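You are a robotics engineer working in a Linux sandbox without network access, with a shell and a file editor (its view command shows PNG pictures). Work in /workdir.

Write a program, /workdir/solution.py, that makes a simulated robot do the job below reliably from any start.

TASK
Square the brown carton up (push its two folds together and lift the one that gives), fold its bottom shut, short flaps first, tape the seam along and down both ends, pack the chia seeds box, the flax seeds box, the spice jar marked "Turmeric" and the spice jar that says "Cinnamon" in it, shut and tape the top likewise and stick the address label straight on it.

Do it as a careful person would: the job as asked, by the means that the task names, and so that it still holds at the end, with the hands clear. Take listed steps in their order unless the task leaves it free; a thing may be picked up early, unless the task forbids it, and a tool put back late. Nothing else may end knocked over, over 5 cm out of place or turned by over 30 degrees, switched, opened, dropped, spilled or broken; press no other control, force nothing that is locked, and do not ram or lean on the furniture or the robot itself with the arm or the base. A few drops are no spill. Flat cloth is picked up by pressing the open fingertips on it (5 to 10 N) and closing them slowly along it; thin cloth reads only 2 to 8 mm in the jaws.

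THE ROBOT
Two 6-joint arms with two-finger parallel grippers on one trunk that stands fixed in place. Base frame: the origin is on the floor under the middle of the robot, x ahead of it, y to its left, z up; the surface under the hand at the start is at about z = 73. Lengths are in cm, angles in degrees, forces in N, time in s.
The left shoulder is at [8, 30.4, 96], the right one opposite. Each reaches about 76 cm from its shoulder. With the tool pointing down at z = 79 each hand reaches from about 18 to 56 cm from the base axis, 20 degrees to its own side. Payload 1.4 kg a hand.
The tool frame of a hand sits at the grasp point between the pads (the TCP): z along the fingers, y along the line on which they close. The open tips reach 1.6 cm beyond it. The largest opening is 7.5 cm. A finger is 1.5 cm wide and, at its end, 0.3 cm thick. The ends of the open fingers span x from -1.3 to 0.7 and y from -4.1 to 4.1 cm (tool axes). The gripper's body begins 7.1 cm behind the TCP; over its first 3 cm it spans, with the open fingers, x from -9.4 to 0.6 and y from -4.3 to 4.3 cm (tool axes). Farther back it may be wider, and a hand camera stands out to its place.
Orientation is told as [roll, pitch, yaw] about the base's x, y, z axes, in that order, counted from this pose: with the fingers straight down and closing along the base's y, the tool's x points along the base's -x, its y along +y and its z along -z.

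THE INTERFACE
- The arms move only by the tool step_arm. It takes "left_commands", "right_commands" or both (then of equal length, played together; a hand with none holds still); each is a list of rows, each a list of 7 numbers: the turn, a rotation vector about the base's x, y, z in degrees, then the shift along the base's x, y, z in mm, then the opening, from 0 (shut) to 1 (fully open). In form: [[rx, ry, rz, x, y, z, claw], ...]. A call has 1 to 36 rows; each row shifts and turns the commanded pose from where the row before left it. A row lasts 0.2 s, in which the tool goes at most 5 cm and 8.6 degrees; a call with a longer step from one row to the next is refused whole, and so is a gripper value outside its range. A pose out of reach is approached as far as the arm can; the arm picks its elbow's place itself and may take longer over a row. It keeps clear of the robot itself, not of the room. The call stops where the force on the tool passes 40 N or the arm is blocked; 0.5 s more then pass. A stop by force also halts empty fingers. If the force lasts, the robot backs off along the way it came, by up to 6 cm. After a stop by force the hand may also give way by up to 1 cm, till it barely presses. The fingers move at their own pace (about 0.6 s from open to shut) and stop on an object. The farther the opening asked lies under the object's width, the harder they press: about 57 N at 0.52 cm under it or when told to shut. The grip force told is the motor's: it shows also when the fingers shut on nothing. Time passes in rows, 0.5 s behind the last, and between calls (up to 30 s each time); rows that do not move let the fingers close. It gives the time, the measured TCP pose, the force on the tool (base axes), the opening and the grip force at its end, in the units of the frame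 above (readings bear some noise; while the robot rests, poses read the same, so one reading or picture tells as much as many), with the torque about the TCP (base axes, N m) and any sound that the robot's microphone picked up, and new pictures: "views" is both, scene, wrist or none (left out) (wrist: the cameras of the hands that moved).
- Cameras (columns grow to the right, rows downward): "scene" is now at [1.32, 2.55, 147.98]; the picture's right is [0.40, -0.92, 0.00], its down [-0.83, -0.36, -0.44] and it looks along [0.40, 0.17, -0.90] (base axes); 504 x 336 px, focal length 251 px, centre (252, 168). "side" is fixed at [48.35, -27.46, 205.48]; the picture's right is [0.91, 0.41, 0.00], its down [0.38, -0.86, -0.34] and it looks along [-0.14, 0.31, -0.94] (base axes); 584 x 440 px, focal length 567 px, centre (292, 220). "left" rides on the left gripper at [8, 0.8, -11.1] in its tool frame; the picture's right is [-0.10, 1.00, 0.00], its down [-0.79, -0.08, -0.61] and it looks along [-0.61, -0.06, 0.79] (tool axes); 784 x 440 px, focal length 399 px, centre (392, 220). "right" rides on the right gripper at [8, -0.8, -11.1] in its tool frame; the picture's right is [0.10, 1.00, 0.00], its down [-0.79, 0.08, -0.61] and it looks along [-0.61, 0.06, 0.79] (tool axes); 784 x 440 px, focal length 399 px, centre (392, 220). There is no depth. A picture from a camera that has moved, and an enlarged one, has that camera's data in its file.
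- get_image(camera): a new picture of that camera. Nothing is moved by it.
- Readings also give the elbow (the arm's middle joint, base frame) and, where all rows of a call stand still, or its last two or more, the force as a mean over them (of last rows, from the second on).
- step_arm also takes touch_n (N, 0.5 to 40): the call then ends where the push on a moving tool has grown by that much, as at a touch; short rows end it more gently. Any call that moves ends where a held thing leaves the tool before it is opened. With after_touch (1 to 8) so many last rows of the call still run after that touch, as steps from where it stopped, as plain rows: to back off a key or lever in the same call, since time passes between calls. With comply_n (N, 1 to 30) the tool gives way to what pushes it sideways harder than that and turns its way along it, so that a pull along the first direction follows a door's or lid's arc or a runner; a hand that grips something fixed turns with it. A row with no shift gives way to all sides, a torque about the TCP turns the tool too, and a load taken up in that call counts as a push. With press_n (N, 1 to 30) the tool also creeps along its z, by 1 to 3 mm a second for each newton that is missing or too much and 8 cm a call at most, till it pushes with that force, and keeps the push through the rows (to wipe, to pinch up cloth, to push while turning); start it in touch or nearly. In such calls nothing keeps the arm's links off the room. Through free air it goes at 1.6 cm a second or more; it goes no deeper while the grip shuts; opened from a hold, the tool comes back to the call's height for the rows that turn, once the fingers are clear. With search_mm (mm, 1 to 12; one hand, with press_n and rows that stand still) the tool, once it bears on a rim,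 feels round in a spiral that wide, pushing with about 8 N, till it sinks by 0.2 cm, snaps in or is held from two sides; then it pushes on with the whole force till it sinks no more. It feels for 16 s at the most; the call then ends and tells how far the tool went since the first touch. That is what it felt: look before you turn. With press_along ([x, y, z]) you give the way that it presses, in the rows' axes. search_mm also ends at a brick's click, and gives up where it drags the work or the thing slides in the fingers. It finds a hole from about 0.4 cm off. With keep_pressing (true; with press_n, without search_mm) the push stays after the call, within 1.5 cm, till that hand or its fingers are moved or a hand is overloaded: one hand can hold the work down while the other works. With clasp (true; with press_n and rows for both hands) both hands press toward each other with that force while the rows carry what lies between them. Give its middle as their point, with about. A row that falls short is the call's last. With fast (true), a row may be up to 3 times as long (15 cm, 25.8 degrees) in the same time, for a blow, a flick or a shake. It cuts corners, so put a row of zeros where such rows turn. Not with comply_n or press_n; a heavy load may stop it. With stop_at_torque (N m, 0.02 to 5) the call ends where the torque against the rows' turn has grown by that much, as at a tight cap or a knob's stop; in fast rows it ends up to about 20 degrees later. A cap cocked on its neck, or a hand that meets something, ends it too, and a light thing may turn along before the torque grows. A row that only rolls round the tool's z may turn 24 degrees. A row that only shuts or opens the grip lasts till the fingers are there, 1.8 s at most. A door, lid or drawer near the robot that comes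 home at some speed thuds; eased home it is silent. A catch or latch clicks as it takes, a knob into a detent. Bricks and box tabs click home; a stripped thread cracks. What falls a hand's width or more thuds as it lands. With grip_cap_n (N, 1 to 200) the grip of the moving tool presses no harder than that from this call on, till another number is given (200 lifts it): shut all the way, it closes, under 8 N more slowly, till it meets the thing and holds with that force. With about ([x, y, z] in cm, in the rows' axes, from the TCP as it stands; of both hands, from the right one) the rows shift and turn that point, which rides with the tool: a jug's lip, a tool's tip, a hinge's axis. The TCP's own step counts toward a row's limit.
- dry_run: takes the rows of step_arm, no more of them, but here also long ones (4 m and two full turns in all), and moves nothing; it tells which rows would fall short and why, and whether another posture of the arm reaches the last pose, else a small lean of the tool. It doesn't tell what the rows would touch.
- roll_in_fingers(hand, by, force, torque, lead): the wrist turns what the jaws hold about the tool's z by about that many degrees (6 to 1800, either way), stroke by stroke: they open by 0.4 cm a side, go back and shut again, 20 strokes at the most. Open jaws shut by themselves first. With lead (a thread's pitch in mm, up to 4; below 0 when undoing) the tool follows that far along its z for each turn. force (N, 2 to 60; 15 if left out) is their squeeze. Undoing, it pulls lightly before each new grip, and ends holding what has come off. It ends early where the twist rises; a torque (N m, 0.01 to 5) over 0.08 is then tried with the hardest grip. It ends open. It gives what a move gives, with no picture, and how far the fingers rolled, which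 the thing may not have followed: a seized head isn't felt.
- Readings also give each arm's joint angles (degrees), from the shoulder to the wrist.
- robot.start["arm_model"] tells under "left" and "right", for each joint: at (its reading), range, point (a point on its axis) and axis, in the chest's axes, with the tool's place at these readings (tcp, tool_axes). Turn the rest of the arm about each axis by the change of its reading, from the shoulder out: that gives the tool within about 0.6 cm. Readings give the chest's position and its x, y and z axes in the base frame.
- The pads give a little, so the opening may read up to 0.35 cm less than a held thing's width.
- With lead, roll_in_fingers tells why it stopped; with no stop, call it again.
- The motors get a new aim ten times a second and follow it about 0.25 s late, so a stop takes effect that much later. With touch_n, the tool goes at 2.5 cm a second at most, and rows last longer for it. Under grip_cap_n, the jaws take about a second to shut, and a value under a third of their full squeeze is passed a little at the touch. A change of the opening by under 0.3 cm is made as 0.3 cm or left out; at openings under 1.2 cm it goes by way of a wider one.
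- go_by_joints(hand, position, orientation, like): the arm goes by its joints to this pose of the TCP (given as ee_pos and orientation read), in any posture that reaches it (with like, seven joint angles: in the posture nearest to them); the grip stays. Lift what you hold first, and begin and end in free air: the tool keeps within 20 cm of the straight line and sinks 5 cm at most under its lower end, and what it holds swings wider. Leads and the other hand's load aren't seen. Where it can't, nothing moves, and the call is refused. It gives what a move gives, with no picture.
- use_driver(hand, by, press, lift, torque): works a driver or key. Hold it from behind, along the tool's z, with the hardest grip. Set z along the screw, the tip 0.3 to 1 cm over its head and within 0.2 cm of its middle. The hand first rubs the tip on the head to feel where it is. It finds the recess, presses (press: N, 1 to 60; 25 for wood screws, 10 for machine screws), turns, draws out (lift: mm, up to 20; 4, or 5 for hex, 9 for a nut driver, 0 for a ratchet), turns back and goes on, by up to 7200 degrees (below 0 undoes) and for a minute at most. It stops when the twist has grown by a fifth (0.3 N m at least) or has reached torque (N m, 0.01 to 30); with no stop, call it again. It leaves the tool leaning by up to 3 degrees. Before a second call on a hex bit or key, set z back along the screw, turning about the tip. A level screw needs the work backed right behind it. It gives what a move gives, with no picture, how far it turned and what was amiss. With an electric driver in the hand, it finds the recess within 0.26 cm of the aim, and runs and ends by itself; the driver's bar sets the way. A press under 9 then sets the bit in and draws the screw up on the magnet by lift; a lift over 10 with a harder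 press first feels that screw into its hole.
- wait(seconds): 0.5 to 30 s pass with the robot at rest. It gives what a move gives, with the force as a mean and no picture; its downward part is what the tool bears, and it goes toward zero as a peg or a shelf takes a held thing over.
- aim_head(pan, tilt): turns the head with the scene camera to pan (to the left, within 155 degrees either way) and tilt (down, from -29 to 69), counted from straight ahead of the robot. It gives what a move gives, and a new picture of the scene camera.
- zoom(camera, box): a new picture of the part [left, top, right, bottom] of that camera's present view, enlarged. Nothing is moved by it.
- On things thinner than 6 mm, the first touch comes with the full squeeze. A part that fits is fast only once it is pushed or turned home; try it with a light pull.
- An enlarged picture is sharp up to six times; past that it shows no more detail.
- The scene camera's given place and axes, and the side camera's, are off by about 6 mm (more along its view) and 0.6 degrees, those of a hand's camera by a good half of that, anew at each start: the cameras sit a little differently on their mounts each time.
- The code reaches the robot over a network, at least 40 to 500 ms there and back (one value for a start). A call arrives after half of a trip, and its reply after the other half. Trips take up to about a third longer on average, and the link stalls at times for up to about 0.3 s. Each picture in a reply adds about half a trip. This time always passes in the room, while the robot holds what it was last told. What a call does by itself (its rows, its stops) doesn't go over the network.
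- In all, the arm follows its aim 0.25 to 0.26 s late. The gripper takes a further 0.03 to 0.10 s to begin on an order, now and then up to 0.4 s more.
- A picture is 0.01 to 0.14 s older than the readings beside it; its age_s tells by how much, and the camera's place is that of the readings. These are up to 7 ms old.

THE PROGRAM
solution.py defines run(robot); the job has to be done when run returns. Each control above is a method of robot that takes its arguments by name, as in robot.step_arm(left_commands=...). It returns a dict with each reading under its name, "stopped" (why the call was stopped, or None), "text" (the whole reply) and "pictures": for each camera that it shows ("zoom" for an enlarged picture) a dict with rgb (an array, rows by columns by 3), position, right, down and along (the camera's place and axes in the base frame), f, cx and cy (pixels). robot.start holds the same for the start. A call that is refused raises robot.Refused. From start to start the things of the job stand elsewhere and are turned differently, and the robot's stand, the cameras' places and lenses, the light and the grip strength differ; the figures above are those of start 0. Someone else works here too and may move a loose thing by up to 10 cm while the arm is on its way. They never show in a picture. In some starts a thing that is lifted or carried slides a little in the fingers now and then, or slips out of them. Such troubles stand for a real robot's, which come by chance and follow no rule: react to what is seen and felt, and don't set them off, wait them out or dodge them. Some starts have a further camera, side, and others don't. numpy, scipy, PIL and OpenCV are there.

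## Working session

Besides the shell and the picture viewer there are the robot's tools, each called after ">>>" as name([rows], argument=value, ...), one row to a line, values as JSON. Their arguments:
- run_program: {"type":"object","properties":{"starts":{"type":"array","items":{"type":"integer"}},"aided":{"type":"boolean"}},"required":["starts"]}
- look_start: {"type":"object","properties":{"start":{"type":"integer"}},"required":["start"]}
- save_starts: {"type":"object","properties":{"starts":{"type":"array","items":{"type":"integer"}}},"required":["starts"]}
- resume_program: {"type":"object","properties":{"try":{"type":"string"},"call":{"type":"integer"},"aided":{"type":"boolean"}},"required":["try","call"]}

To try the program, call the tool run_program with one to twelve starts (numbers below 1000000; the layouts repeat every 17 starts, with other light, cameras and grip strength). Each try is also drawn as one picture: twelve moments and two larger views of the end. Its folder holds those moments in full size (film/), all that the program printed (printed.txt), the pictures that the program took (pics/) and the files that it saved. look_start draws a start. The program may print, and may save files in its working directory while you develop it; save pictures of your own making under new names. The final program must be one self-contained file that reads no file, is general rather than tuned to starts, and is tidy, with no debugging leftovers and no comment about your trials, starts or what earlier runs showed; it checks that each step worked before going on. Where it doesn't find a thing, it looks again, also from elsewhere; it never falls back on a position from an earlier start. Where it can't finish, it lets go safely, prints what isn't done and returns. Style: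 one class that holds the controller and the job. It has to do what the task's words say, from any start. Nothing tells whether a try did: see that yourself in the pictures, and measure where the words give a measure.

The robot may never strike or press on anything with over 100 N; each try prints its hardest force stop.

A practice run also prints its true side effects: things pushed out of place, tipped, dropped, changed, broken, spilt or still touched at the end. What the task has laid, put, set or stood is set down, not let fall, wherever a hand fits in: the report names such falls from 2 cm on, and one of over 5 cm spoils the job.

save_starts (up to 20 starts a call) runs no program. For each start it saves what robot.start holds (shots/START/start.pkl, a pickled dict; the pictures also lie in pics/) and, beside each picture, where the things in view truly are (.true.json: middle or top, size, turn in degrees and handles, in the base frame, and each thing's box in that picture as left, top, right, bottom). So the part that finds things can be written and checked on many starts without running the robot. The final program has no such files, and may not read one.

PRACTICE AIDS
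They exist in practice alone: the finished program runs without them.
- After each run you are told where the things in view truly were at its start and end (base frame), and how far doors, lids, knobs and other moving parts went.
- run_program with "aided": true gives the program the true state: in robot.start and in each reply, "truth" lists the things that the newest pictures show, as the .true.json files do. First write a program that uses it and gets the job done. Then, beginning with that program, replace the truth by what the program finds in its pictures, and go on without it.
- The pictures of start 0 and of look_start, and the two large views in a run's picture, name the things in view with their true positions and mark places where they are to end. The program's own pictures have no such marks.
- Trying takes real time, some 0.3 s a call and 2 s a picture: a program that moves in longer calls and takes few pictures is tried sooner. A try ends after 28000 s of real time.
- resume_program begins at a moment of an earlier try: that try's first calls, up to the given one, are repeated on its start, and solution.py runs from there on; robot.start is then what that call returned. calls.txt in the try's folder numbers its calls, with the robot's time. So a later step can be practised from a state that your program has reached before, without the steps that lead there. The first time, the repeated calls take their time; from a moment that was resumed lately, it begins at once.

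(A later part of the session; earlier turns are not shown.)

```bash
cd /workdir; cat src/f_survey.py src/g_open.py
```

```text
    # ------------------------------------------------------------ finding things

    def take_tone_of_wood(self, picture):
        image = top_view(picture, table_grid((24, -70), (72, 45), .5, TABLE))
        self.wood = np.nanmedian(image[abs(image[..., 1] - np.nanpercentile(image[..., 1], 30)) < .06], 0)

    def find_furniture(self, picture):
        """The trays, the table's near edge and the card that stands behind the goods."""
        points = table_grid((16, -80), (80, 60), .5, TABLE + .3)
        image = top_view(picture, points)
        paleness = self.paleness(image)
        bare = (abs(paleness[:, abs(points[0, :, 1] + 18) < 12] - .1) < .4).mean(1) > .6
        self.table_edge = points[np.flatnonzero(~bare[:50]).max(initial=0) + 1, 0, 0]
        on_table = np.isfinite(paleness) & (points[..., 0] > self.table_edge)
        places = best_places(np.where(on_table, (abs(paleness - .1) > .45) - .5, -.3), points, TRAY_SIZE, 6, 1.5)
        fits = [fit_model([picture], tray_model, place, (1.5, 1.5, 4)) for place in places if 25 < place[0] < 64]
        self.solids['trays'] = []
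        for side in (1, -1):
            values, quality = max((fit for fit in fits if side * (fit[0][1] + 18) > 0), key=lambda f: f[1], default=(0, 0))
            if quality < .25:
                raise Trouble('did not find the trays')
            self.solids['trays'] += tray_model(values)[1]
        off_trays = np.min([box_distance(points, tray) for tray in self.solids['trays']], 0) > 1
        bright = (paleness > .7) & (image[..., 0] > self.wood[0] - .1) & off_trays & (abs(points[..., 1] - 12) < 18)
        bright = cv2.morphologyEx((bright & (points[..., 0] > 50)).astype(np.uint8), cv2.MORPH_OPEN, np.ones((3, 3)))
        foot = points[bright.argmax(0), np.arange(bright.shape[1])][bright.any(0)]
        self.solids['card'] = []
        if len(foot) > 20:
            half = len(foot) // 2
            steps = foot[half:2 * half] - foot[:half]
            slope = np.median(steps[:, 0] / steps[:, 1])
            frame = standing(np.median(foot[:, 0] - slope * foot[:, 1]), 0, -math.degrees(math.atan(slope)))
            self.solids['card'] = [box(frame, (-.5, foot[0, 1] - 3, 0), (25, 50, 30))]

    def find_flat_carton(self, picture):
        self.take_tone_of_wood(picture)
        points = table_grid((18, -60), (76, 20), .4, TABLE + .8)
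        paleness = self.paleness(top_view(picture, points))
        evidence = np.where(paleness > .65, -.1, paleness.clip(-.2, .4))
        guesses = [(x - WIDTH / 2 * cos(yaw - half_turn), y - WIDTH / 2 * sin(yaw - half_turn), yaw - half_turn)
                   for x, y, yaw in best_places(evidence, points, (LENGTH + WIDTH, HEIGHT + 2 * FLAP), 2)
                   for half_turn in (0, 180)]
        values, quality = fit_best([picture], lambda v: outline(carton_panels(lying_carton(*v, 2)).values()), guesses,
                                   (1, 1, 4), keep=2)
        if quality < .2:
            raise Trouble('did not find the carton')
        self.carton = lying_carton(*values, 2)

    def find_gun(self, picture):
        points = table_grid((18, -80), (76, -20), .4, GUN_LEVEL)
        orange = (self.paleness(top_view(picture, points)) < -.6).astype(np.float32)
        (x, y, _), = best_places(orange, points, (11, 11), 1, yaws=[0])
        guesses = [(*(x, y) - apply(turn(Z, yaw), ROLL)[:2], yaw) for yaw in range(-60, 61, 12)]
        values, quality = fit_best([picture], lying_gun_model, guesses, (1.5, 1.5, 5))
        if quality < .35:
            raise Trouble('did not find the tape gun')
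        self.things['tape gun'] = values
        self.solids['tape gun'] = gun_solids(standing(*values, GUN_LEVEL))

    def find_thing(self, name, picture):
        """Looks for one of the goods, or for the label, on and around their tray."""
        level, tone, model, yaws = THINGS[name]
        tray = self.solids['trays'][0]
        middle = tray[0][:2, 3]
        points = table_grid(middle - 28, middle + 28, .5, level)
        off_tray = box_distance(points * (1, 1, 0) + TABLE * Z, tray)
        image = cv2.GaussianBlur(top_view(picture, points), (0, 0), 1.4)
        image -= np.median(image[(off_tray < .1) & (abs(self.paleness(image) - 1) < .3)], 0)
        points, image = points[off_tray < 6], image[off_tray < 6]
        likeness = -.5 * np.nan_to_num(np.linalg.norm((image - tone) * (.4, 1, 2), axis=-1), nan=1)
        others = [solid for other in (*THINGS, 'card') if other != name for solid in self.solids.get(other, [])]
        for solid in others:
            likeness[box_distance(points - Z, solid) < 1] = -1
        points, likeness = points[likeness > -.3], likeness[likeness > -.3]
        if not len(points):
            raise Trouble('did not find the ' + name)
        scores = np.array([scan(picture, model, np.r_[middle, yaw], points - (*middle, level)) for yaw in yaws]) + likeness
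        found = []
        for _ in range(4):
            k, i = np.unravel_index(scores.argmax(), scores.shape)
            scores[abs(wrap(np.subtract(yaws, yaws[k]), len(yaws) * 15))[:, None] + 20 * np.linalg.norm(points - points[i], axis=1) < 45] = -9
            values, quality = fit_model([dict(picture, solids=others)], model, (*points[i, :2], yaws[k]), (.6, .6, 8), (.3, .15, .08))
            found.append((quality + likeness[i], values))
        quality, values = max(found, key=lambda fit: fit[0])
        if quality < .1:
            raise Trouble('did not find the ' + name)
        self.things[name] = values
        self.solids[name] = [slab(standing(*values, TRAY_FLOOR), (4.1, 4.1), 7.3)] if model is jar_model else model(values)[1]

    def survey(self):
        """Looks the table over, calibrates cameras and arms, and finds everything."""
        self.head = self.call('aim_head', pan=-5, tilt=63)['pictures']['scene']
        self.park()
        reference = self.overview()
        self.find_flat_carton(reference)
        target = np.array([42, -18, TABLE])
        views = self.hand_views('left', target) + self.hand_views('right', target)
        self.calibrate(reference, views)
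        self.find_all(seen_from(reference, camera_pose(reference) @ self.head_error))
        del self.solids['unknown']
        self.calibrate(reference, views, self.touch_table('left') + self.touch_table('right'))
        self.find_all(self.overview())

    def find_all(self, picture):
        self.find_flat_carton(picture)
        self.find_furniture(picture)
        self.find_gun(picture)
        for name in THINGS:
            self.find_thing(name, picture)

    def look(self, points, scale=3):
        """A picture of the points from the head that knows what hides them."""
        balls = [self.balls(hand, self.hand_angles(hand), self.width(hand)) for hand in SIDE]
        return dict(self.photo(points, scale), balls=tuple(np.concatenate(part) for part in zip(*balls)))

    def clear_view(self, points):
        """Takes the arms out of the head's sight of the points."""
        for hand in SIDE:
            centres, radii = self.balls(hand)
            if hidden(self.head['position'], points, [], (centres, radii + 1.5)).any():
                self.park(hand)

    def measure_carton(self, reach=2., turned=4., skew=3., flaps=0., clear=True):
        """Corrects the carton's pose, skew and upper flaps, which may be off by so much. Returns how well they fit."""
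        carton = self.carton
        points = np.concatenate([corners(panel) for panel in carton_panels(carton).values()])
        middle = points.mean(0)
        if clear:
            self.clear_view(points)
        picture = self.look(middle + (points - middle) * (1.1 + reach / 15))
        picture['solids'] = [solid for name in (*THINGS, 'tape gun') for solid in self.solids.get(name, [])]

        def changed(values):
            return dict(carton, frame=shift((*values[:2], 0)) @ turn(Z, values[2], middle) @ carton['frame'],
                        skew=carton['skew'] + values[3], upper=carton['upper'] + values[4:])

        def model(values):
            return outline(carton_panels(changed(values)).values())

        steps = np.arange(-2 * reach, 2 * reach + .1, .6)
        offsets = np.column_stack(grid(steps, steps, [0]))
        guesses = []
        for yaw in np.linspace(-2, 2, 2 * int(turned / 2) + 1) * turned:
            scores = scan(picture, model, np.r_[0, 0, yaw, np.zeros(5)], offsets)
            guesses.append((scores.max(), np.r_[offsets[scores.argmax(), :2], yaw, np.zeros(5)]))
        guesses = [guess for _, guess in sorted(guesses, key=lambda guess: -guess[0])[:3]] + [np.zeros(8)]
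        spread = np.r_[.8, .8, 3, skew, np.broadcast_to(flaps, 4)] + .01
        values, quality = fit_best([picture], model, guesses, spread, keep=2)
        self.carton = changed(values)
        return quality

    # ------------------------------------------------------------ squaring the carton up

    def floor_room(self, places, points):
        """How far points of something flat stay from trays and card, at each of its places (x, y, yaw)."""
        points = apply(standing(*np.moveaxis(places, -1, 0), TABLE + .5), points)
        return np.min([box_distance(points, (frame, half + 99 * Z)).min(-1)
                       for frame, half in self.solids['trays'] + self.solids['card']], 0)

    def align_carton(self):
        """Drags the flat carton to where there is room to open it, with its bottom flaps towards the robot."""
        u, v = grid(np.linspace(-1, 1, 11), np.linspace(-1, 1, 9))
        rim = np.column_stack([u * (LENGTH + WIDTH) / 2, v * (HEIGHT / 2 + FLAP), 0 * u])[np.maximum(abs(u), abs(v)) == 1]
        fingers = np.array([((LENGTH + WIDTH) / 2 + 2, side * 4.2, 0) for side in (1, -1)])

        def awkwardness(places):
            x, y, yaw = places.T
            room = self.floor_room(places, np.vstack([rim, fingers]))
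            return (abs(x - 50) / 2 + abs(y + 20) / 8 + abs(wrap(yaw + 90)) / 8 + np.interp(room, (-9, .2, 1.5), (30, 1, 0))
                    + 2 * np.maximum(self.table_edge + 12.8 - x, 0))

        places = np.column_stack(grid(np.arange(44, 55, 1.), np.arange(-32, -5, .5), np.arange(-98, -81, 4.)))
        goal = places[awkwardness(places).argmin()]
        for attempt in range(6):
            frame = self.carton['frame']
            here = np.r_[apply(frame, WIDTH / 2 * X)[:2], goal[2] + wrap(yaw_of(frame) - goal[2])]
            if np.diff(awkwardness(np.array([goal, here]))) < 1.6 + .5 * attempt:
                return
            share = np.linspace(0, 1, 13)[:, None]
            bends = np.column_stack(grid(np.arange(-6, 7, 1.5), np.arange(-6, 7, 1.5), [-20, 0, 20]))[:, None]
            ways = here + (goal - here) * share + bends * np.sin(np.pi * share)**.5
            room = np.minimum(self.floor_room(ways[:, 1:-1], rim), 1.5).mean(1)
            way = ways[np.argmax(room - np.linalg.norm(bends[:, 0] * (1, 1, .2), axis=1) / 40)]
            self.drag_carton(way[:max(2, np.cumprod(abs(way[:, 2] - here[2]) < 70).sum())])
            self.park()
            self.find_flat_carton(self.overview())
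        raise Trouble('could not lay the carton straight')

    def drag_carton(self, places):
        """Slides the flat carton's middle through places (x, y, yaw) under a fingertip of each hand."""
        places = np.concatenate([places[:1], places, places[-1:]])
        frames = standing(*places[:, :2].T, places[:, 2] - places[[0, -1], 2].mean(), TABLE + 2 * BOARD)
        roll, lean, slant = grid(np.arange(0, 360, 45), [15, 30], [0, .25, .5])
        ways, other = {}, ()
        for hand, side in SIDE.items():
            tips = apply(frames, 9.5 * side * Y)
            tips[[0, -1], 2] += 4
            grips = tool(np.column_stack([slant, -side * sin(lean), -cos(lean)]), X, np.zeros(3)) @ turn(Z, roll)
            ways[hand] = self.choose('drag the carton', hand, shift(tips) @ grips[:, None], self.obstacles(['carton', 'table']),
                                     (lean - 15) / 40 + slant, opening=0, other=other)
            other = self.along(hand, ways[hand], 0)
        for hand, way in ways.items():
            self.travel(hand, way[0], 0, hold=0)
        pushes = {}
        for hand, way in ways.items():
            heading = np.gradient(way[1:-1, :3, 3], axis=0)
            heading /= np.linalg.norm(heading, axis=1, keepdims=True) + .1
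            pushes[hand] = [way[1], pushing(way[1], -5 * Z),
                            *(pushing(frame, 1.5 * ahead - 5 * Z) for frame, ahead in zip(way[2:-1], heading[1:])),
                            pushing(way[-2], -5 * Z), way[-2], way[-1]]
        self.follow(pushes, step=1.3)
        self.carton = lying_carton(*apply(standing(*places[-1]), -WIDTH / 2 * X)[:2], places[-1, 2], 2)

    def fold_tip(self, carton, angle):
        """Where fingertips touch the lying carton's right wall, just under its upper fold, at a skew."""
        below = np.interp(angle, (36, 110), (.25, 1.5))
        return apply(carton['frame'], (LENGTH / 2 + .8 + WIDTH * cos(angle), WIDTH * (sin(angle) - .5) - BOARD - below, 0))

    def pin_poses(self, tips, leans):
        """Rows of poses in which the left fingertips come down on the lying carton's lowest flap from the robot's side."""
        e, up, near = self.carton['frame'][:3, :3].T
        slant, lean = grid([-.2, -.05, .1, .25, .4], leans)
        along = np.outer(slant, e) - np.outer(sin(lean), near) - np.outer(cos(lean), up)
        return tool(along[:, None], -e, np.array(tips)), abs(slant - .25) + abs(lean - leans[0]) / 15

    def fold_poses(self, tips):
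        """Rows of poses in which the open right fingers push the lying carton's fold."""
        e, up, near = self.carton['frame'][:3, :3].T
        slant = np.array([-.3, -.15, .05, .2, .35])
        return tool((np.outer(slant, e) - up)[:, None], -e, np.array(tips)), 2 * abs(slant - .05)

    def start_opening(self):
        """Holds the left fold's lower layer and pushes the right fold towards it, lifting it as it gives."""
        e, up, near = self.carton['frame'][:3, :3].T
        strip = apply(self.carton['frame'], (0, -WIDTH / 2 - BOARD, HEIGHT / 2 + FLAP))
        angles = (2, 6, 10, 15, 20, 28, 35, 42)
        tips = [self.fold_tip(self.carton, angle) for angle in angles]
        behind = tips[0] + .7 * e - .1 * up
        around = self.obstacles(['carton', 'table', 'trays'])
        ways, cost = self.pin_poses([strip + 4 * up, strip], [18])
        above, pin = self.choose('hold the flat carton', 'left', ways, around, cost, opening=0, other=())
        ways, cost = self.fold_poses([behind + 5 * up, behind, *tips, self.fold_tip(self.carton, 20) + 2 * e])
        way = self.choose('push the fold', 'right', ways, around, cost, opening=FULL_OPENING, other=self.along('left', pin, 0))
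        self.travel('right', way[0], FULL_OPENING, hold=0)
        self.travel('left', above, 0, hold=0)
        pin = self.pin_strip(pin, near)
        self.move('right', way[1], step=1, hold=2)
        self.move('right', *(pushing(frame, -6 * e) for frame in way[2:-1]), step=.5, hold=8)
        self.move('right', pushing(way[-3], -3 * e), way[-1], shift(5 * up) @ way[-1], step=1)
        self.move('left', pin, shift(2 * near + 2 * up) @ pin, step=1)
        self.carton['skew'] = 18

    def pin_strip(self, edge, outwards):
        """Steps the left fingertips off the upper layer on to the narrow strip of the lower one that stands out."""
        levels = []
        for offset in np.r_[-1.2, np.arange(-.45, 1.2, .14)]:
            frame = shift(offset * outwards) @ edge
            self.move('left', shift(1.8 * Z) @ frame, frame, step=.5)
            levels.append(self.fingertip('left')[2])
            self.note('probe', offset, (self.fingertip('left') - apply(edge, TIP * Z)) @ outwards, levels[-1] - TABLE)
            if levels[-1] < levels[0] - .25:
                self.move('left', pushing(shift(.2 * Z) @ frame, -12 * Z), hold=2)
                self.note('pinned', (self.fingertip('left') - apply(edge, TIP * Z)) @ outwards, self.fingertip('left')[2] - TABLE)
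                return shift(.2 * Z) @ frame
            self.move('left', shift(1.8 * Z) @ frame, step=1, hold=0)
        raise Trouble('did not feel the edge of the flat carton')

    def overbend(self):
        """Pushes the half open carton well past square, as its creases spring back."""
        carton = self.carton
        e, up, near = carton['frame'][:3, :3].T
        goods = [solid for name in THINGS for solid in self.solids[name]]
        for slide in np.arange(np.clip(carton['frame'][1, 3] + 16, 0, 5), 9, .5):
            bent = carton_panels(dict(carton, frame=shift(slide * e) @ carton['frame'], skew=135))
            points = np.concatenate([np.linspace(*edge, 15) for edge in outline(bent.values())[0]])
            if min(box_distance(points, solid).min() for solid in goods) > 1.2:
                break
        angles = np.linspace(carton['skew'], 134, 12)
        slides = np.interp(angles, (max(60, angles[0]), 115), (0, slide))[:, None] * e
        spot = apply(carton['frame'], (1, -WIDTH / 2, HEIGHT / 2 + FLAP - .9))
        around = self.obstacles(['carton', 'table', 'trays'])
        ways, cost = self.pin_poses([spot + 3.5 * near + 2.5 * up, spot + up, *(spot + slides)], [40, 36, 32])
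        pin = self.choose('hold the carton down', 'left', ways, around, cost, opening=0, other=())
        tips = [self.fold_tip(carton, angle) for angle in angles] + slides
        back = [self.fold_tip(carton, angle) + slides[-1] for angle in (115, 100, 85, 70)]
        ways, cost = self.fold_poses([tips[0] + 2.5 * e + 4 * up, tips[0] + 2.5 * e, *tips, *back, back[-1] + 5 * up])
        way = self.choose('push the fold', 'right', ways, around, cost, opening=FULL_OPENING, other=self.along('left', pin[-1], 0))
        self.travel('left', pin[0], 0, hold=0)
        self.travel('right', way[0], FULL_OPENING, hold=0)
        self.follow({'left': [pin[1], pin[2], pushing(pin[2], -12 * up)], 'right': [way[1]] * 3}, step=1)
        drag = 3.5 * np.minimum(np.linalg.norm(np.diff(slides, axis=0, prepend=0), axis=1) * 3, 1)
        pushes = [(cos(angle) * up * (angle > 90) - sin(angle) * e) * np.interp(angle, (100, 134), (3, 5.5)) for angle in angles]
        self.follow({'left': [pushing(frame, pull * e - 12 * up) for frame, pull in zip(pin[2:], drag)],
                     'right': [pushing(frame, push) for frame, push in zip(way[2:-5], pushes)]}, step=1)
        self.call('wait', seconds=12)
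        self.move('right', *way[-5:], step=1.5)
        self.move('left', pin[-1], shift(slides[-1]) @ pin[0], step=1)
        self.carton = dict(carton, frame=shift(slides[-1]) @ carton['frame'], skew=88)

    def square_up(self):
        """Opens the flat carton to a square tube that lies on its front wall."""
        for _ in range(9):
            if self.carton['skew'] < 9:
                self.align_carton()
                self.start_opening()
            else:
                self.overbend()
            self.mine('sq', self.measure_lying_carton())
            if self.carton['skew'] > 86:
                return
        if self.carton['skew'] < 78:
            raise Trouble('could not square the carton up')

    def measure_lying_carton(self):
        """Measures the lying carton, however far it has opened."""
        expected, fits = self.carton, []
        for skew in expected['skew'], 2, 20, 45, 70, 90:
            self.carton = dict(expected, skew=skew)
            fits.append((self.measure_carton(skew=8), self.carton))
            if fits[-1][0] > .3:
                break
        quality, self.carton = max(fits, key=lambda fit: fit[0])
        return quality
```

```bash
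cd /workdir; cat src/h_carry.py src/i_fold.py src/j_gun.py
```

```text
    # ------------------------------------------------------------ moving the carton between two fingertips

    def carry_carton(self, frames, axle, squeeze=6., bias=0.):
        """Takes the carton through poses with a fingertip on each end wall, so that it is free to swing about them.

        axle is their middle in the carton's frame; bias sets them off in opposite senses to keep an open tube square.
        """
        frames = np.concatenate([frames[:1], frames[:1], frames, frames[-1:], frames[-1:]])
        gaps = np.r_[3.5, 2.2, np.full(len(frames) - 4, .25), 2.2, 3.5]
        lifts = np.r_[4, np.zeros(len(frames) - 2), 4]
        panels = moving_panels([dict(self.carton, frame=frame) for frame in frames])
        obstacles = self.obstacles(['carton']) + list(panels.values())
        yaws = np.unwrap(yaw_of(frames), period=360)
        lean, slant, roll, lag = grid([25, 38, 50, 62], [-.2, .15, .5], np.arange(0, 360, 30), [0, .4])
        ways, other = {}, ()
        for hand in ('left', 'right'):
            end = -SIDE[hand]
            points = axle + np.outer(end * (LENGTH / 2 + BOARD + gaps), X) + end * bias * Y
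            tips = (frames[:, :3, :3] @ points[..., None])[..., 0] + frames[:, :3, 3] + np.outer(lifts, Z)
            along = np.column_stack([-end * sin(lean), slant, -cos(lean)])
            grips = tool(along, -Y, np.zeros(3)) @ turn(Z, roll)
            headings = yaws - np.outer(lag, yaws - yaws[np.abs(wrap(yaws + 90)).argmin()])
            cost = abs(lean - 38) / 40 + abs(slant - .15) + abs(sin(roll)) / 3 + lag / 2
            ways[hand] = self.choose('take hold of the carton', hand, shift(tips) @ turn(Z, headings) @ grips[:, None],
                                     obstacles, cost, opening=0, tips=6, other=other)
            other = self.along(hand, ways[hand], 0)
        for hand, way in ways.items():
            self.travel(hand, way[0], 0, hold=0)
        pushes = {hand: [pushing(pose, SIDE[hand] * squeeze * frame[:3, 0]) for pose, frame in zip(way[2:-2], frames[2:-2])]
                  for hand, way in ways.items()}
        self.follow({hand: way[1:3] for hand, way in ways.items()}, step=.8)
        self.follow({hand: way[:1] for hand, way in pushes.items()}, hold=2)
        self.follow(pushes, step=1.2, hold=2)
        self.carton = dict(self.carton, frame=frames[-1])
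        self.follow({hand: way[-3:] for hand, way in ways.items()}, step=1)

    def resting(self, frame, x, y):
        """The carton's pose, moved so that it rests on the table with its middle over x, y."""
        points = np.concatenate([corners(panel) for panel in carton_panels(dict(self.carton, frame=frame)).values()])
        return shift((x - frame[0, 3], y - frame[1, 3], TABLE - points[:, 2].min())) @ frame

    def tumble_carton(self, place, **options):
        """Tips the carton a quarter turn away from the robot and sets it down at a place (x, y)."""
        start = self.carton['frame']
        panels = np.concatenate([corners(panel) for panel in carton_panels(self.carton).values()])
        ahead = np.cross(Z, start[:3, 0])
        reach, height = ((panels - start[:3, 3]) @ ahead).max(), start[2, 3] - TABLE
        level = turn(Z, wrap(-90 - yaw_of(start))) @ start
        x, y = place
        pivots = [min(start[0, 3] + reach, 55)] * 6 + [x - height] * 5
        tilts = [0, 10, 20, 30, 40, 50, 50, 60, 70, 80, 90]
        frames = [shift(-.3 * Z * (tilt > 0)) @ self.resting(turn(Y, tilt) @ level, pivot - reach * cos(tilt) + height * sin(tilt), y)
                  for pivot, tilt in zip(pivots, tilts)]
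        frames = [start, shift(.5 * Z) @ start, shift(.5 * Z) @ frames[0], *frames[1:6],
                  shift(1.8 * Z) @ frames[5], shift(1.8 * Z) @ frames[6], *frames[6:]]
        self.carry_carton(np.array(frames), -3.5 * ahead @ start[:3, :3], **options)
        self.carton['frame'] = shift(.3 * Z) @ frames[-1]

    # ------------------------------------------------------------ holding the carton by a flap

    def flap_grips(self, hand, wall, states, gap, aside=0., **options):
        """Rows of poses that take an upper flap between the fingers, go with it through states and leave it.

        The hand comes in so far aside of the flap's first place. Returns the rows, their rating and where they grip.
        """
        place, depth, lean, side = grid(np.arange(-7, 7.1, 1.75), [3.7, 4.5, 5.2], np.arange(-75, 76, 7.5), [1, -1])
        along = np.outer(sin(lean), X) - np.outer(cos(lean), Z)
        middle = np.column_stack([place, np.full(len(place), -BOARD / 2), depth])
        grips = tool(along, np.cross(np.outer(side, Y), along), middle + TIP * along)
        flap = box(np.eye(4), (-LENGTH / 2, -BOARD, -HEIGHT), (LENGTH / 2, 0, FLAP))
        free = (box_distance(apply(grips, HAND_BALLS[:, :3]), flap) - HAND_BALLS[:, 3]).min(1) > .4
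        backs = np.arange(3, 14, .5)
        drawn = apply(grips[:, None] @ shift(-backs[:, None] * Z), FINGER_BALLS[:, :2] @ np.array([X, Z]))
        back = backs[((box_distance(drawn, flap) - FINGER_BALLS[:, 2]).min(-1) < 1).sum(1).clip(0, len(backs) - 1)]
        states = [states[0], states[0], *states, states[-1], states[-1]]
        flaps = np.array([flap_frame(state, wall, state['upper'][wall]) for state in states])
        flaps[:2] = flaps[:2] @ shift(aside * Y)
        ways = flaps @ grips[free, None]
        ways[:, [0, -1]] = ways[:, [0, -1]] @ shift(-back[free, None, None] * Z)
        panels = [panel for name, panel in moving_panels(states).items() if name != ('upper', wall)]
        openings = np.r_[gap, gap, np.full(len(states) - 4, BOARD), 2, 2]
        rating = self.rate(hand, ways, self.obstacles(['carton']) + panels, opening=openings, tips=4, **options)
        return ways, rating, place[free], depth[free], lean[free]

    def take_flap(self, hand, way, gap):
        self.travel(hand, way[0], gap, hold=0)
        self.move(hand, way[1], step=1.2)
        self.move(hand, way[2], opening=0, step=.3, hold=5, grip_cap_n=25)
        if not .08 < self.width(hand) < .7:
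            self.leave_flap(hand, way[1::-1], gap)
            raise Trouble('did not get hold of the flap')

    def leave_flap(self, hand, way, gap=2.):
        self.move(hand, way[-2], step=1, hold=0)
        self.grip(hand, gap, hold=2)
        self.move(hand, way[-1], step=1.5, hold=0)

    def stand_up(self, x, y, yaw):
        """Lifts the lying carton by its uppermost near flap and stands it on its far end."""
        start = self.carton['frame']
        wall = FAR if start[2, 1] > 0 else NEAR
        twist = wrap(yaw - yaw_of(start))
        share = np.linspace(0, 1, 10)
        middles = start[:2, 3] + np.outer(share**2, (x, y) - start[:2, 3])
        frames = [shift(1.5 * Z) @ self.resting(turn(Z, twist * t**2) @ turn(start[:3, 0], -90 * t) @ start, *middle)
                  for t, middle in zip(share, middles)]
        states = [dict(self.carton, frame=frame) for frame in (*frames[1:], shift(-1.7 * Z) @ frames[-1])]
        for bend in (10, 15, 20):
            bent = dict(self.carton, upper=self.carton['upper'] - bend * np.eye(4)[wall])
            ways, rating, along, depth, _ = self.flap_grips('left', wall, [bent, *states], 3.4, 4.5 * sin(bend))
            if rating.max() > .3:
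                break
        way = ways[self.best('stand the carton up', rating, abs(along) / 20 + depth / 5)]
        self.take_flap('left', way, 3.4)
        self.move('left', *way[3:-2], step=1.5, hold=2)
        self.carton = dict(self.carton, frame=shift(.2 * Z) @ states[-1]['frame'])
        self.leave_flap('left', way)

    def place_carton(self, x, y, yaw):
        """Leads the standing carton to a place by one of its long flaps."""
        for attempt in range(5):
            start = self.carton['frame']
            gap, twist = np.array([x, y, start[2, 3]]) - start[:3, 3], wrap(yaw - yaw_of(start), 180)
            if np.linalg.norm(gap) < 1.3 + .4 * attempt and abs(twist) < 5 + 1.5 * attempt:
                self.face_carton(yaw)
                return
            holds = []
            for share in 1, .6, .35:
                frames = [shift(t * gap) @ turn(Z, t * twist, start[:3, 3]) @ start for t in np.linspace(0, share, 6)]
                states = [dict(self.carton, frame=frame) for frame in frames]
                for hand, wall in itertools.product(SIDE, (NEAR, FAR)):
                    ways, rating, along, depth, _ = self.flap_grips(hand, wall, states, 2.6)
                    holds.append((np.minimum(rating, .6).max() + share / 3, hand, states, ways, rating, abs(along) / 20 + depth / 5))
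                if max(hold[0] for hold in holds) > .6:
                    break
            _, hand, states, ways, rating, cost = max(holds, key=lambda hold: hold[0])
            way = ways[self.best('move the carton', rating, cost)]
            self.take_flap(hand, way, 2.6)
            self.move(hand, *shift(.3 * Z) @ way[3:-2], step=1, hold=2)
            self.carton = states[-1]
            self.leave_flap(hand, way)
            self.mine('placed', self.measure_carton(skew=3, flaps=8 * (self.carton['upper'] > 10)))
        raise Trouble('could not bring the carton to its place')

    def face_carton(self, yaw):
        """Names the standing carton's walls so that its yaw is near the given one."""
        carton = self.carton
        if abs(wrap(yaw_of(carton['frame']) - yaw)) > 90:
            middle = np.mean([frame[:3, 3] for frame in wall_frames(carton)], 0)
            self.carton = dict(carton, frame=turn(Z, 180, middle) @ carton['frame'],
                               upper=np.roll(carton['upper'], 2), lower=np.roll(carton['lower'], 2))

    # ------------------------------------------------------------ folding the flaps

    def with_flaps(self, angles, *walls):
        """The carton's states with these upper flaps at each of the angles."""
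        chosen = np.isin(range(4), walls)
        return [dict(self.carton, upper=np.where(chosen, angle, self.carton['upper'])) for angle in angles]

    def fold_short_flaps(self, limit):
        """Pushes both short flaps in at once, so that the pushes cancel, as far as the limit allows."""
        first = self.carton['upper'][[RIGHT, LEFT]].min()
        pushed = np.linspace(first, limit, 10)
        angles = np.r_[first - 25, first - 25, pushed, np.linspace(limit, .55 * limit, 4)[1:], .55 * limit]
        lifts = np.r_[5, np.zeros(len(angles) - 2), 7]
        panels = moving_panels(self.with_flaps(np.maximum(angles, first), RIGHT, LEFT))
        lean, slant, roll = grid([20, 28, 35, 45], [-.1, .15, .35], [0, 30, -30, 60, -60, 90, -90, 180])
        ways, pushes, other = {}, {}, ()
        for hand, wall in ('left', LEFT), ('right', RIGHT):
            flaps = flap_frame(self.carton, wall, angles)
            inwards = wall_frames(self.carton)[wall][:3, 1]
            along = np.outer(sin(lean), inwards) - np.outer(cos(lean), Z) + np.outer(slant, self.carton['frame'][:3, 1])
            tips = apply(flaps, (0, -.7, 5.3)) + np.outer(lifts, Z)
            grips = tool(along, -inwards, np.zeros(3)) @ turn(Z, roll)
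            ways[hand] = self.choose('fold the short flaps', hand, shift(tips) @ grips[:, None],
                                     self.obstacles(['carton']) + list(panels.values()),
                                     abs(lean - 35) / 40 + abs(slant - .15) + abs(sin(roll)) / 2, opening=0, tips=8, other=other)
            other = self.along(hand, ways[hand], 0)
            forces = 4.5 * np.minimum((pushed - first) / 20, 1)[:, None] * flaps[2:12, :3, 1]
            pushes[hand] = [pushing(frame, force) for frame, force in zip(ways[hand][2:], forces)]
        for hand, way in ways.items():
            self.travel(hand, way[0], 0, hold=0)
        self.follow({hand: way[1:2] for hand, way in ways.items()}, step=1.5)
        self.follow(pushes, step=.8)
        self.call('wait', seconds=8)
        self.follow({hand: way[12:] for hand, way in ways.items()}, step=1.5)
        self.carton, = self.with_flaps([.63 * limit], RIGHT, LEFT)

    def hold_short_flaps(self):
        """Presses both short flaps down with the open right fingers, on the near side of the seam. Returns the way out."""
        across, lean, side = grid([-1.6, -2.2, -2.8], [10, 16, 22, 28], [1, -1])
        grips = tool(np.outer(sin(lean), Y) - np.outer(cos(lean), Z), np.outer(side, Y), np.outer(across, Y))
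        ways = carton_top(self.carton) @ shift(np.outer([9, 4, 2, -.6], Z)) @ grips[:, None]
        panels = carton_panels(self.with_flaps([120], RIGHT, LEFT)[0])
        way = self.choose('hold the short flaps', 'right', ways, self.obstacles(['carton']) + list(panels.values()),
                          abs(across + 2.8) + abs(lean - 22) / 20, opening=FULL_OPENING, tips=2, other=())
        self.park('left')
        self.travel('right', way[0], FULL_OPENING, hold=0)
        self.move('right', way[1], way[2], pushing(way[3], -7 * Z), step=.8, hold=2)
        self.carton, = self.with_flaps([92], RIGHT, LEFT)
        return way[2::-1]

    def fold_long_flap(self, wall):
        """Takes a long flap by its left end and turns it down about its crease, on which the hand presses."""
        first = self.carton['upper'][wall]
        gap = 3.2 if first < 20 else 2.4
        states = [dict(state, upper=np.maximum(state['upper'], (-90, 105, -90, 105)))
                  for state in self.with_flaps(np.r_[np.linspace(first, 75, 6), 60, 45], wall)]
        ways, rating, along, depth, lean = self.flap_grips('left', wall, states, gap)
        rating = np.where((abs(along) > 5) & (along * lean < 0), rating + .3, -1)
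        way = ways[self.best('fold a long flap', rating, abs(abs(lean) - 62) / 60 + depth / 4 - abs(along) / 10)]
        self.take_flap('left', way, gap)
        crease = flap_frame(self.carton, wall, 0)
        at = apply(np.linalg.inv(way[2]) @ crease, apply(np.linalg.inv(crease), way[2][:3, 3])[0] * X)
        turns = [pushing(frame, -down * Z, at, -torque * crease[:3, 0])
                 for frame, down, torque in zip(way[2:], [6] * 6 + [3, 0], [0] + [35] * 5 + [15, 0])]
        self.move('left', *turns[:6])
        self.tell('folded')
        self.call('wait', seconds=6)
        self.move('left', *turns[6:])
        self.carton, = self.with_flaps([42], wall)
        self.leave_flap('left', way)

    # ------------------------------------------------------------ the tape gun

    def look_for_gun(self):
        points = corners(slab(self.solids['trays'][1][0], (46, 46), 4))
        self.clear_view(np.concatenate([corners(solid) for solid in self.solids['tape gun']]))
        picture = self.look(points)
        self.take_tone_of_wood(picture)
        self.find_gun(picture)

    def gun_ways(self, places, camera_side):
        """For places (x, y, yaw) of the lying gun and for several grips: poses over the handle and at it, and a rating."""
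        lean, place = ([TAPING_LEAN], [-5.8]) if camera_side > 0 else grid([28, 40, 15, 0, -10], [-7.3])
        grips = gun_grip(camera_side, np.array(lean), np.array(place))
        frames = standing(*np.transpose(places), GUN_LEVEL)[:, None] @ grips
        ways = shift([8 * Z, 3 * Z, 0 * Z]) @ frames[:, :, None]
        rating = self.rate('right', ways.reshape(-1, 3, 4, 4), self.obstacles(['tape gun']), opening=5, tips=4)
        return ways, rating.reshape(ways.shape[:2]), grips

    def take_gun(self, camera_side):
        """Takes the gun by its handle and lifts it, with the hand's camera towards its nose (1) or away (-1)."""
        place = self.things['tape gun']
        (ways,), (rating,), grips = self.gun_ways([place], camera_side)
        index = self.best('take the tape gun', rating)
        way = ways[index]
        self.travel('right', way[0], 5, hold=0)
        self.move('right', *way[1:], step=1, hold=2)
        self.grip('right', 0, hold=6, grip_cap_n=200)
        if not 1.6 < self.width('right') < 2.8:
            self.grip('right', 5)
            self.move('right', way[0])
            raise Trouble('did not get hold of the tape gun')
        grip = np.linalg.inv(standing(*place, GUN_LEVEL)) @ self.hand_pose('right')
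        grip[1, 3] = grips[index][1, 3]
        self.load['right'] = gun_load(grip)
        self.solids['tape gun'] = []
        self.move('right', way[1], way[0], step=1.2)

    def measure_gun(self):
        """Corrects how the gun sits in the hand, from the head's view of it. Returns how well it fits."""
        held, hand = self.load['right']['frame'], self.hand_pose('right')
        picture = self.look(np.concatenate([corners(solid) for solid in gun_solids(hand @ held)]))

        def changed(values):
            return shift(values[:3]) @ pose(spin(values[3:])) @ held

        guesses = [(0, 0, 0, 0, angle, 0) for angle in (0, -6, 6, -14, 14)]
        values, quality = fit_best([picture], lambda v: gun_model(hand @ changed(v)), guesses, (.5, .3, .3, 1.2, 4, 1.2), keep=2)
        self.note('gun', values, quality)
        self.load['right'] = gun_load(np.linalg.inv(changed(values)))
        return quality

    def lay_gun(self, place):
        """Lays the held gun down at a place (x, y, yaw)."""
        frame = standing(*place, GUN_LEVEL)
        down = frame @ np.linalg.inv(self.load['right']['frame'])
        self.travel('right', shift(6 * Z) @ down, hold=0)
        self.move('right', shift(1.5 * Z) @ down, shift(-.3 * Z) @ down, step=.7, hold=2)
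        self.load['right'] = None
        self.move('right', down)
        self.grip('right', 5)
        self.things['tape gun'], self.solids['tape gun'] = np.array(place), gun_solids(frame)
        self.move('right', shift(8 * Z) @ down, hold=0)

    def turn_gun_for_taping(self):
        """Turns the gun on its tray until the wrist can take it with its camera towards the nose."""
        x, y, yaw = self.things['tape gun']
        if self.gun_ways([(x, y, yaw)], 1)[1].max() > .3:
            return
        tray = self.solids['trays'][1][0]
        places = np.column_stack(grid(tray[0, 3] + np.array([-3, 0, 3]), tray[1, 3] + np.array([-2, 0]), np.arange(0, 70, 5)))
        rating = np.minimum(self.gun_ways(places, 1)[1].max(1), self.gun_ways(places, -1)[1].max(1))
        place = places[self.best('turn the tape gun', rating, np.linalg.norm((places - (x, y, yaw)) * (.05, .05, .01), axis=1))]
        self.take_gun(-1)
        self.lay_gun(place)
        self.look_for_gun()
```

```bash
cd /workdir; cat src/j_tape.py dev/t3.py dev/t4.py dev/t5.py dev/t6.py dev/wrap.py build; sed -i 's/059_start3/060_start3/' /tmp/a.py; python3 /tmp/a.py
```

```text
    # ------------------------------------------------------------ taping

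    def roller_way(self, path):
        """Waypoints for the gun. A row has the roller's place along the seam and over it, the tilt and the push."""
        along, over, tilt, push_along, push_up = np.array(path, float).T
        top, held = carton_top(self.carton), self.load['right']['frame']
        frames = (top @ shift(np.outer(along, X) + np.outer(over, Z)) @ turn(Y, tilt) @ pose(np.column_stack([-Z, X, -Y]))
                  @ shift(-ROLLER) @ np.linalg.inv(held))
        pushes = np.outer(push_along, top[:3, 0]) + np.outer(push_up, Z)
        return [pushing(frame, push, apply(held, ROLLER)) for frame, push in zip(frames, pushes)]

    def roller_place(self):
        """Where the roller is along the seam, across it and over it."""
        return apply(np.linalg.inv(carton_top(self.carton)) @ self.hand_pose('right') @ self.load['right']['frame'], ROLLER)

    def gun_sweep(self, way):
        """The balls that the right arm and the gun pass through on a way."""
        centres, radii = self.along('right', np.array([frame for frame, _ in way]))
        return centres.reshape(-1, 3), np.tile(radii, len(way))

    def hold_long_flaps(self, other):
        """Presses both long flaps shut with the left fingers near the seam's left end."""
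        angles, openings = np.array([45, 60, 75, 90]), [7.5, 7.5, 6.8, 4.9, 3.8, 3.4]
        heights = np.r_[9, 6, 4.6 * cos(angles) + .1]
        lean, side = grid([35, 45, 55], [1, -1])
        grips = tool(np.outer(sin(lean), X) - np.outer(cos(lean), Z), -np.outer(side, X), np.zeros(3))
        aside = 3.2 * (sin(self.carton['upper'][NEAR]) - sin(self.carton['upper'][FAR]))
        tips = np.column_stack([np.full(6, -5), aside * np.array([1, 1, 1, .5, 0, 0]), heights])
        way = self.choose('hold the long flaps', 'left', carton_top(self.carton) @ shift(tips) @ grips[:, None],
                          self.obstacles(['carton']), abs(lean - 45) / 20, opening=np.array(openings), other=other)
        self.travel('left', way[0], FULL_OPENING, hold=0)
        self.move('left', way[1], step=1.2)
        for frame, angle, opening in zip(way[2:], angles, openings[2:]):
            self.move('left', pushing(frame, -16 * sin(angle) * Z), opening=opening)
        self.carton, = self.with_flaps([90], NEAR, FAR)

    def hold_edge(self, other):
        """Moves the left fingertips from the seam to the far edge of the carton's top, and presses there."""
        place, lean, heading, roll = grid([-6, -2, 2, 6], [30, 45, 58], [-90, -65, -40, -15, 10], [0, 45, -45, 90, -90, 180])
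        ahead = np.column_stack([cos(heading), sin(heading), 0 * heading])
        grips = tool(ahead * sin(lean)[:, None] - np.outer(cos(lean), Z), -ahead, np.outer(place, X) + (WIDTH / 2 - .9) * Y)
        ways = carton_top(self.carton) @ shift([(0, 0, 3.5), (0, 0, .3)]) @ (grips @ turn(Z, roll))[:, None]
        above, down = self.choose('steady the carton', 'left', ways, self.obstacles(), abs(lean - 30) / 40 + abs(place) / 15
                                  + abs(sin(roll)) / 5, opening=0, tips=4, other=other)
        seam = self.aim['left'][0]
        self.move('left', seam, shift(3.5 * Z) @ seam)
        self.travel('left', above, 0, hold=0)
        self.move('left', down, pushing(down, -16 * Z), step=1)
        return down
def run(robot):
    b = Dev(robot); b.verbose = True
    b.place_carton(42.5, -16.5, -62); b.mark('placed')
    b.fold_short_flaps(102); b.mine('short', b.measure_carton(flaps=(3, 12, 3, 12))); b.mark('short')
    out = b.hold_short_flaps(); b.tell('held'); b.snap()
    b.fold_long_flap(FAR); b.move('right', *out); b.mine('far', b.measure_carton(flaps=(3, 5, 10, 5))); b.mark('far')
    b.fold_long_flap(NEAR); b.mine('near', b.measure_carton(flaps=(10, 3, 5, 3))); b.mark('long')
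def run(robot):
    b = Dev(robot); b.verbose = True
    def gun(tag): print('  ', tag, 'mine', b.things['tape gun'], [(t['centre'], t['yaw'], t['tilt']) for t in b.true('red tape gun')])
    b.look_for_gun(); b.tell(); gun('found')
    b.turn_gun_for_taping(); b.tell(); gun('turned'); b.mark('turned')
    b.take_gun(1)
    ready = b.roller_way([(16, -3, 5, 0, 0)])[0][0]
    b.travel('right', ready, hold=3); b.mark('ready')
    g = b.hand_pose('right') @ b.load['right']['frame']; print(g[:3, 3], b.roller_place())
    b.measure_gun(); b.tell(); gun('held')
    g = b.hand_pose('right') @ b.load['right']['frame']; print(g[:3, 3], b.roller_place())
    b.mark('measured')
def run(robot):
    b = Dev(robot); b.verbose = True
    def go(tag, path, snap=False, **o):
        b.heard = ''
        b.move('right', *b.roller_way(path), **dict(dict(step=.6, hold=2), **o))
        print('  ', tag, b.roller_place(), np.array(b.reading['right_contact_force']) @ carton_top(b.carton)[:3, :3], b.heard, end=' '); b.tell()
        if snap: b.snap()
    A = b.roller_way([(13.5, -5, 5, 0, 0), (10.4, -5, 5, 0, 0), (9.6, 1.8, 5, 0, 0), (1, 1, 0, 0, 0)])
    B = b.roller_way([(1, 1, 0, 0, 0), (-4, 1, -20, 0, 0), (-8.3, 1, -45, 0, 0), (-10.4, 1, -58, 0, 0), (-10.4, -5, -58, 0, 0), (-10.4, -5, -35, 0, 0)])
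    b.hold_long_flaps(b.gun_sweep(A)); b.tell('held'); b.snap(); b.mark('held')
    go('near', [(12.5, -5, 5, 0, 0)], step=1.5)
    go('wall', [(10.4, -5, 5, 0, 0), (10.4, -5, 5, -5, 0)], hold=3)
    go('up', [(10.4, -.5, 5, -5, 0)])
    go('edge', [(10.1, .9, 5, -2, 1), (9.6, 1.7, 5, 0, 1), (8.2, 1.5, 5, -1, 0), (8.2, 1.05, 5, -1, -6)])
    go('mid', [(1, 1.05, 0, -1, -6)], True); b.mark('mid')
    b.hold_edge(b.gun_sweep(B)); b.tell('edge held'); b.mark('edge')
    go('far', [(-4, 1.05, -20, -1, -6), (-8.3, 1.05, -45, -1, -6)], True); b.mark('far')
def run(robot):
    b = Dev(robot); b.verbose = True
    e = carton_top(b.carton)[:3, 0]; down = b.aim['left'][0]
    def go(tag, path, snap=False, **o):
        b.heard = ''
        b.follow({'right': b.roller_way(path), 'left': [pushing(down, -16 * Z - .7 * max(p[3], 0) * e) for p in path]}, **dict(dict(step=.6, hold=2), **o))
        g = np.linalg.inv(carton_top(b.carton)) @ b.hand_pose('right') @ b.load['right']['frame']
        print('  ', tag, b.roller_place(), 'tilt %.0f' % np.degrees(np.arctan2(-g[0, 0], -g[2, 0])), np.array(b.reading['right_contact_force']) @ carton_top(b.carton)[:3, :3], b.heard, end=' ')
        b.call('get_image', camera='left'); print([(t['centre'], t['yaw']) for t in b.true('brown carton')])
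        if snap: b.snap()
    go('far', [(-4, 1.05, -20, 0, -6), (-7, 1.05, -45, 0, -6)])
    go('far2', [(-8.3, 1.05, -58, 0, -5)])
    go('over', [(-8.5, 1.3, -58, 0, 0), (-10.9, 1.3, -58, 0, 0), (-11, -1.2, -58, 0, 0)])
    go('wall', [(-10.4, -1.2, -58, 0, 0), (-10.4, -1.2, -58, 5, 0)], hold=3)
    go('down', [(-10.4, -5, -58, 5, 0)]); b.mark('down')
    for g in (-50, -42, -34, -26, -18):
        go(g, [(-10.4, -5, g, 5, 0)])
        if 'snap' in b.heard: break
    go('off', [(-10.4, -5, g, 0, 0), (-14, -4, g, 0, 0)])
    go('up', [(-15, 6, g, 0, 0)], step=1.5)
    b.move('left', down, shift(4 * Z) @ down)
    b.park('left'); b.travel('right', b.roller_way([(22, 5, 5, 0, 0)])[0][0]); b.snap(4); b.mark('taped')
    b.call('get_image', camera='side')
import pickle, base64, zlib, time, traceback
np.set_printoptions(precision=2, suppress=True, linewidth=170)
def pack(o):
    if isinstance(o, dict):
        return {k: (('png', cv2.imencode('.png', v)[1].tobytes()) if k == 'rgb' else pack(v)) for k, v in o.items()}
    return type(o)(pack(v) for v in o) if isinstance(o, (list, tuple)) else o
def unpack(o):
    if isinstance(o, dict):
        return {k: (cv2.imdecode(np.frombuffer(v[1], np.uint8), 1) if k == 'rgb' else unpack(v)) for k, v in o.items()}
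    return type(o)(unpack(v) for v in o) if isinstance(o, (list, tuple)) else o
def keep(name, o): pickle.dump(pack(o), open(name + '.pkl', 'wb'))
def fetch(name): return unpack(pickle.load(open(name, 'rb')))
class Dev(CartonPacker):
    def __init__(s, robot):
        super().__init__(robot); s.n = 0; s.truth = robot.start.get('truth', []); s.t0 = time.time()
        if STATE:
            d = unpack(pickle.loads(base64.b64decode(STATE))); d.pop('reading', None); s.__dict__.update(d)
    def call(s, name, **a):
        r = super().call(name, **a); s.n += 1
        if 'truth' in r: s.truth = r['truth']
        if name == 'step_arm' and (r['stopped'] or 'out of reach' in r['text']):
            print(f'[{s.n}] STOP', [l for l in r['text'].splitlines() if not l.startswith(('left_', 'right_', 'clock', 'chest', 'head'))])
            for h in SIDE:
                if h + '_commands' in a:
                    print('  ', h, 'now', r[h + '_joint angles'], 'F', r[h + '_contact_force'])
                    if s.verbose: print(np.c_[np.arange(1, len(s.sent[h]) + 1), inverse(h, s.sent[h])[0], inverse(h, s.sent[h])[1]].round(0))
        return r
    verbose = False
    def send(s, targets, options):
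        s.sent = targets; return super().send(targets, options)
    def state(s):
        d = {k: v for k, v in s.__dict__.items() if k not in ('robot', 'truth', 't0', 'last_rate', 'sent') and not callable(v)}
        d['reading'] = {k: v for k, v in s.reading.items() if k not in ('pictures', 'truth')}
        if d['head']: d['head'] = dict(d['head'], rgb=0 * d['head']['rgb'])
        return d
    def mark(s, tag):
        keep(f'st_{s.n:04d}_{tag}', s.state()); print(f"[{s.n}] {tag} t={s.reading['clock']:.0f} real={time.time()-s.t0:.0f} cpu={time.process_time():.0f}")
    def true(s, name): return [t for t in s.truth if t['name'] == name]
    def tell(s, tag='', look=True):
        if look: s.call('get_image', camera='scene')
        print(f'[{s.n}]', tag, ' '.join((t['name'][13:].replace('bottom','B').replace('top','T').replace(' flap','').replace(' wall','W').replace(' ','')+'=%.0f'%t['now'] if 'now' in t else f"C={t['centre']} yaw {t['yaw']} tilt {t['tilt']}") for t in sorted(s.truth,key=lambda t:t['name']) if t['name'].startswith('brown') and 'inside' not in t['name'] and ('now' not in t or abs(t['now'])>1.5) and not t['name'].endswith(('back wall','left wall'))))
    def note(s, *a): print('  ', *[('%.2f' % x if isinstance(x, float) else x) for x in a])
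    def mine(s, tag='', q=0):
        c = s.carton; f = c['frame']
        print(f"  {tag} q={q:.2f} at {f[:3,3]} yaw {yaw_of(f):.1f} skew {c['skew']:.0f} up {c['upper'].round()}", end=' '); s.tell()
    def best(s, what, rating, cost=0):
        try: k = super().best(what, rating, cost)
        except Trouble:
            if len(rating) == len(s.last_rate[-1]): s.why(2)
            raise
        if (s.verbose or rating[k] < .25) and len(rating) == len(s.last_rate[-1]): print('  ' + what, f'ok {(rating>0).sum()}/{len(rating)}', end=''); s.why(pick=[k])
        return k
    def snap(s, scale=3):
        s.photo(s.carton['frame'][None, :3, 3], scale)
    def rate(s, hand, candidates, obstacles, **options):
        r = super().rate(hand, candidates, obstacles, **options); s.last_rate = hand, candidates, obstacles, options, r; return r
    def why(s, count=3, pick=None):
        hand, C, obstacles, options, r = s.last_rate
        for k in (np.argsort(-r)[:count] if pick is None else pick):
            a, m = s.solve(hand, C[k]); room = s.clearance(hand, a, obstacles, **options); i = room.argmin(); t = 2 * options.get('tips', 0)
            c, rad = s.balls(hand, a, options.get('opening')); d = np.array([(box_distance(c, o) - rad)[i, t:-2] for o in obstacles]); j, ball = np.unravel_index(d.argmin(), d.shape)
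            f = obstacles[j][0]; f = f[i] if f.ndim == 3 else f
            print(f'  why {hand} #{k} {r[k]:.2f}: margin {m.min():.0f}@{m.argmin()} q={a[m.argmin()].round()} jump {abs(np.diff(a,axis=0)).max(initial=0):.0f} room {room.min():.1f}@{i} (solid {d.min():.1f} ball {ball+t}/{len(rad)} at {c[i,ball+t].round()} box {f[:3,3].round()} {obstacles[j][1].round(1)}) z={C[k][i][:3,2]} x={C[k][i][:3,0]}')
#!/usr/bin/env python3
"""build [dev/x.py [state.pkl]]: concatenates src/ (+ dev wrapper, test file, embedded state) into solution.py"""
import sys,glob,py_compile,base64,os
os.chdir('/workdir')
s=''.join(open(f).read() for f in sorted(glob.glob('src/[a-y]_*.py')))
if len(sys.argv)>1:
    st=base64.b64encode(open(sys.argv[2],'rb').read()).decode() if len(sys.argv)>2 else None
    s+='\n\nSTATE='+repr(st)+'\n'+open('dev/wrap.py').read()+'\n'+open(sys.argv[1]).read()
else: s+=open('src/z_run.py').read()
open('solution.py','w').write(s); py_compile.compile('solution.py',doraise=True)
[('every row is in reach', 102), ('left hand would fall short: row # (row #: the arm would meet the other arm; short by # cm and # degrees; anoth', 46), ('left hand would fall short: row #, #, # (row #: the arm would meet the other arm; short by # cm and # degrees;', 40), ('left hand would fall short: row #, # (row #: the arm would meet the other arm; short by # cm and # degrees; an', 30), ('right hand would fall short: row # (row #: the arm would meet the other arm; short by # cm and # degrees; anot', 17), ('left hand would fall short: row #, #, #, # (row #: the arm would meet the other arm; short by # cm and # degre', 9), ('left hand would fall short: row #, #, #, #, # (row #: the arm would meet the other arm; short by # cm and # de', 8), ('right hand would fall short: row #, # (row #: the arm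 would meet the other arm; short by # cm and # degrees; a', 6)]
('elbow', 'swivel2') 3 [0.6 0.6 0.6 3.9]
('cam', 'finger') 5 [-0.7  1.7  2.3  3.9]
('finger', 'fore') 65 [-2.3 -0.4  2.2  3.4]
('fore', 'plate') 16 [-1.2  0.6  2.8  3.2]
('fore', 'swivel2') 30 [-0.8  0.6  2.5  2.7]
('fore', 'swivel') 11 [-1.2  1.1  1.5  2.5]
('finger', 'swivel2') 12 [-0.8  0.4  1.   1.6]
('cam', 'fore') 19 [-2.3 -0.5  1.3  1.3]
('fore', 'wrist') 9 [-0.9  1.   1.1  1.3]
('fore', 'fore') 1 [1.3 1.3 1.3 1.3]
('swivel2', 'wrist') 1 [0.9 0.9 0.9 0.9]
('swivel2', 'upper') 9 [-1.4  0.   0.2  0.8]
('finger', 'plate') 1 [0.6 0.6 0.6 0.6]
('elbow', 'wrist') 1 [0.4 0.4 0.4 0.4]
('cam', 'swivel2') 2 [-1.4  0.4 -1.4  0.4]
('finger', 'wrist') 4 [-0.1  0.3  0.3  0.4]
('swivel', 'swivel2') 1 [-0.1 -0.1 -0.1 -0.1]
('cam', 'wrist') 1 [-0.2 -0.2 -0.2 -0.2]
('finger', 'upper') 1 [-0.3 -0.3 -0.3 -0.3]
('plate', 'upper') 1 [-0.5 -0.5 -0.5 -0.5]
('finger', 'swivel') 1 [-0.8 -0.8 -0.8 -0.8]
('plate', 'swivel2') 1 [-0.8 -0.8 -0.8 -0.8]
('cam', 'plate') 1 [-1.1 -1.1 -1.1 -1.1]
('finger', 'motor') 1 [-1.7 -1.7 -1.7 -1.7]
```

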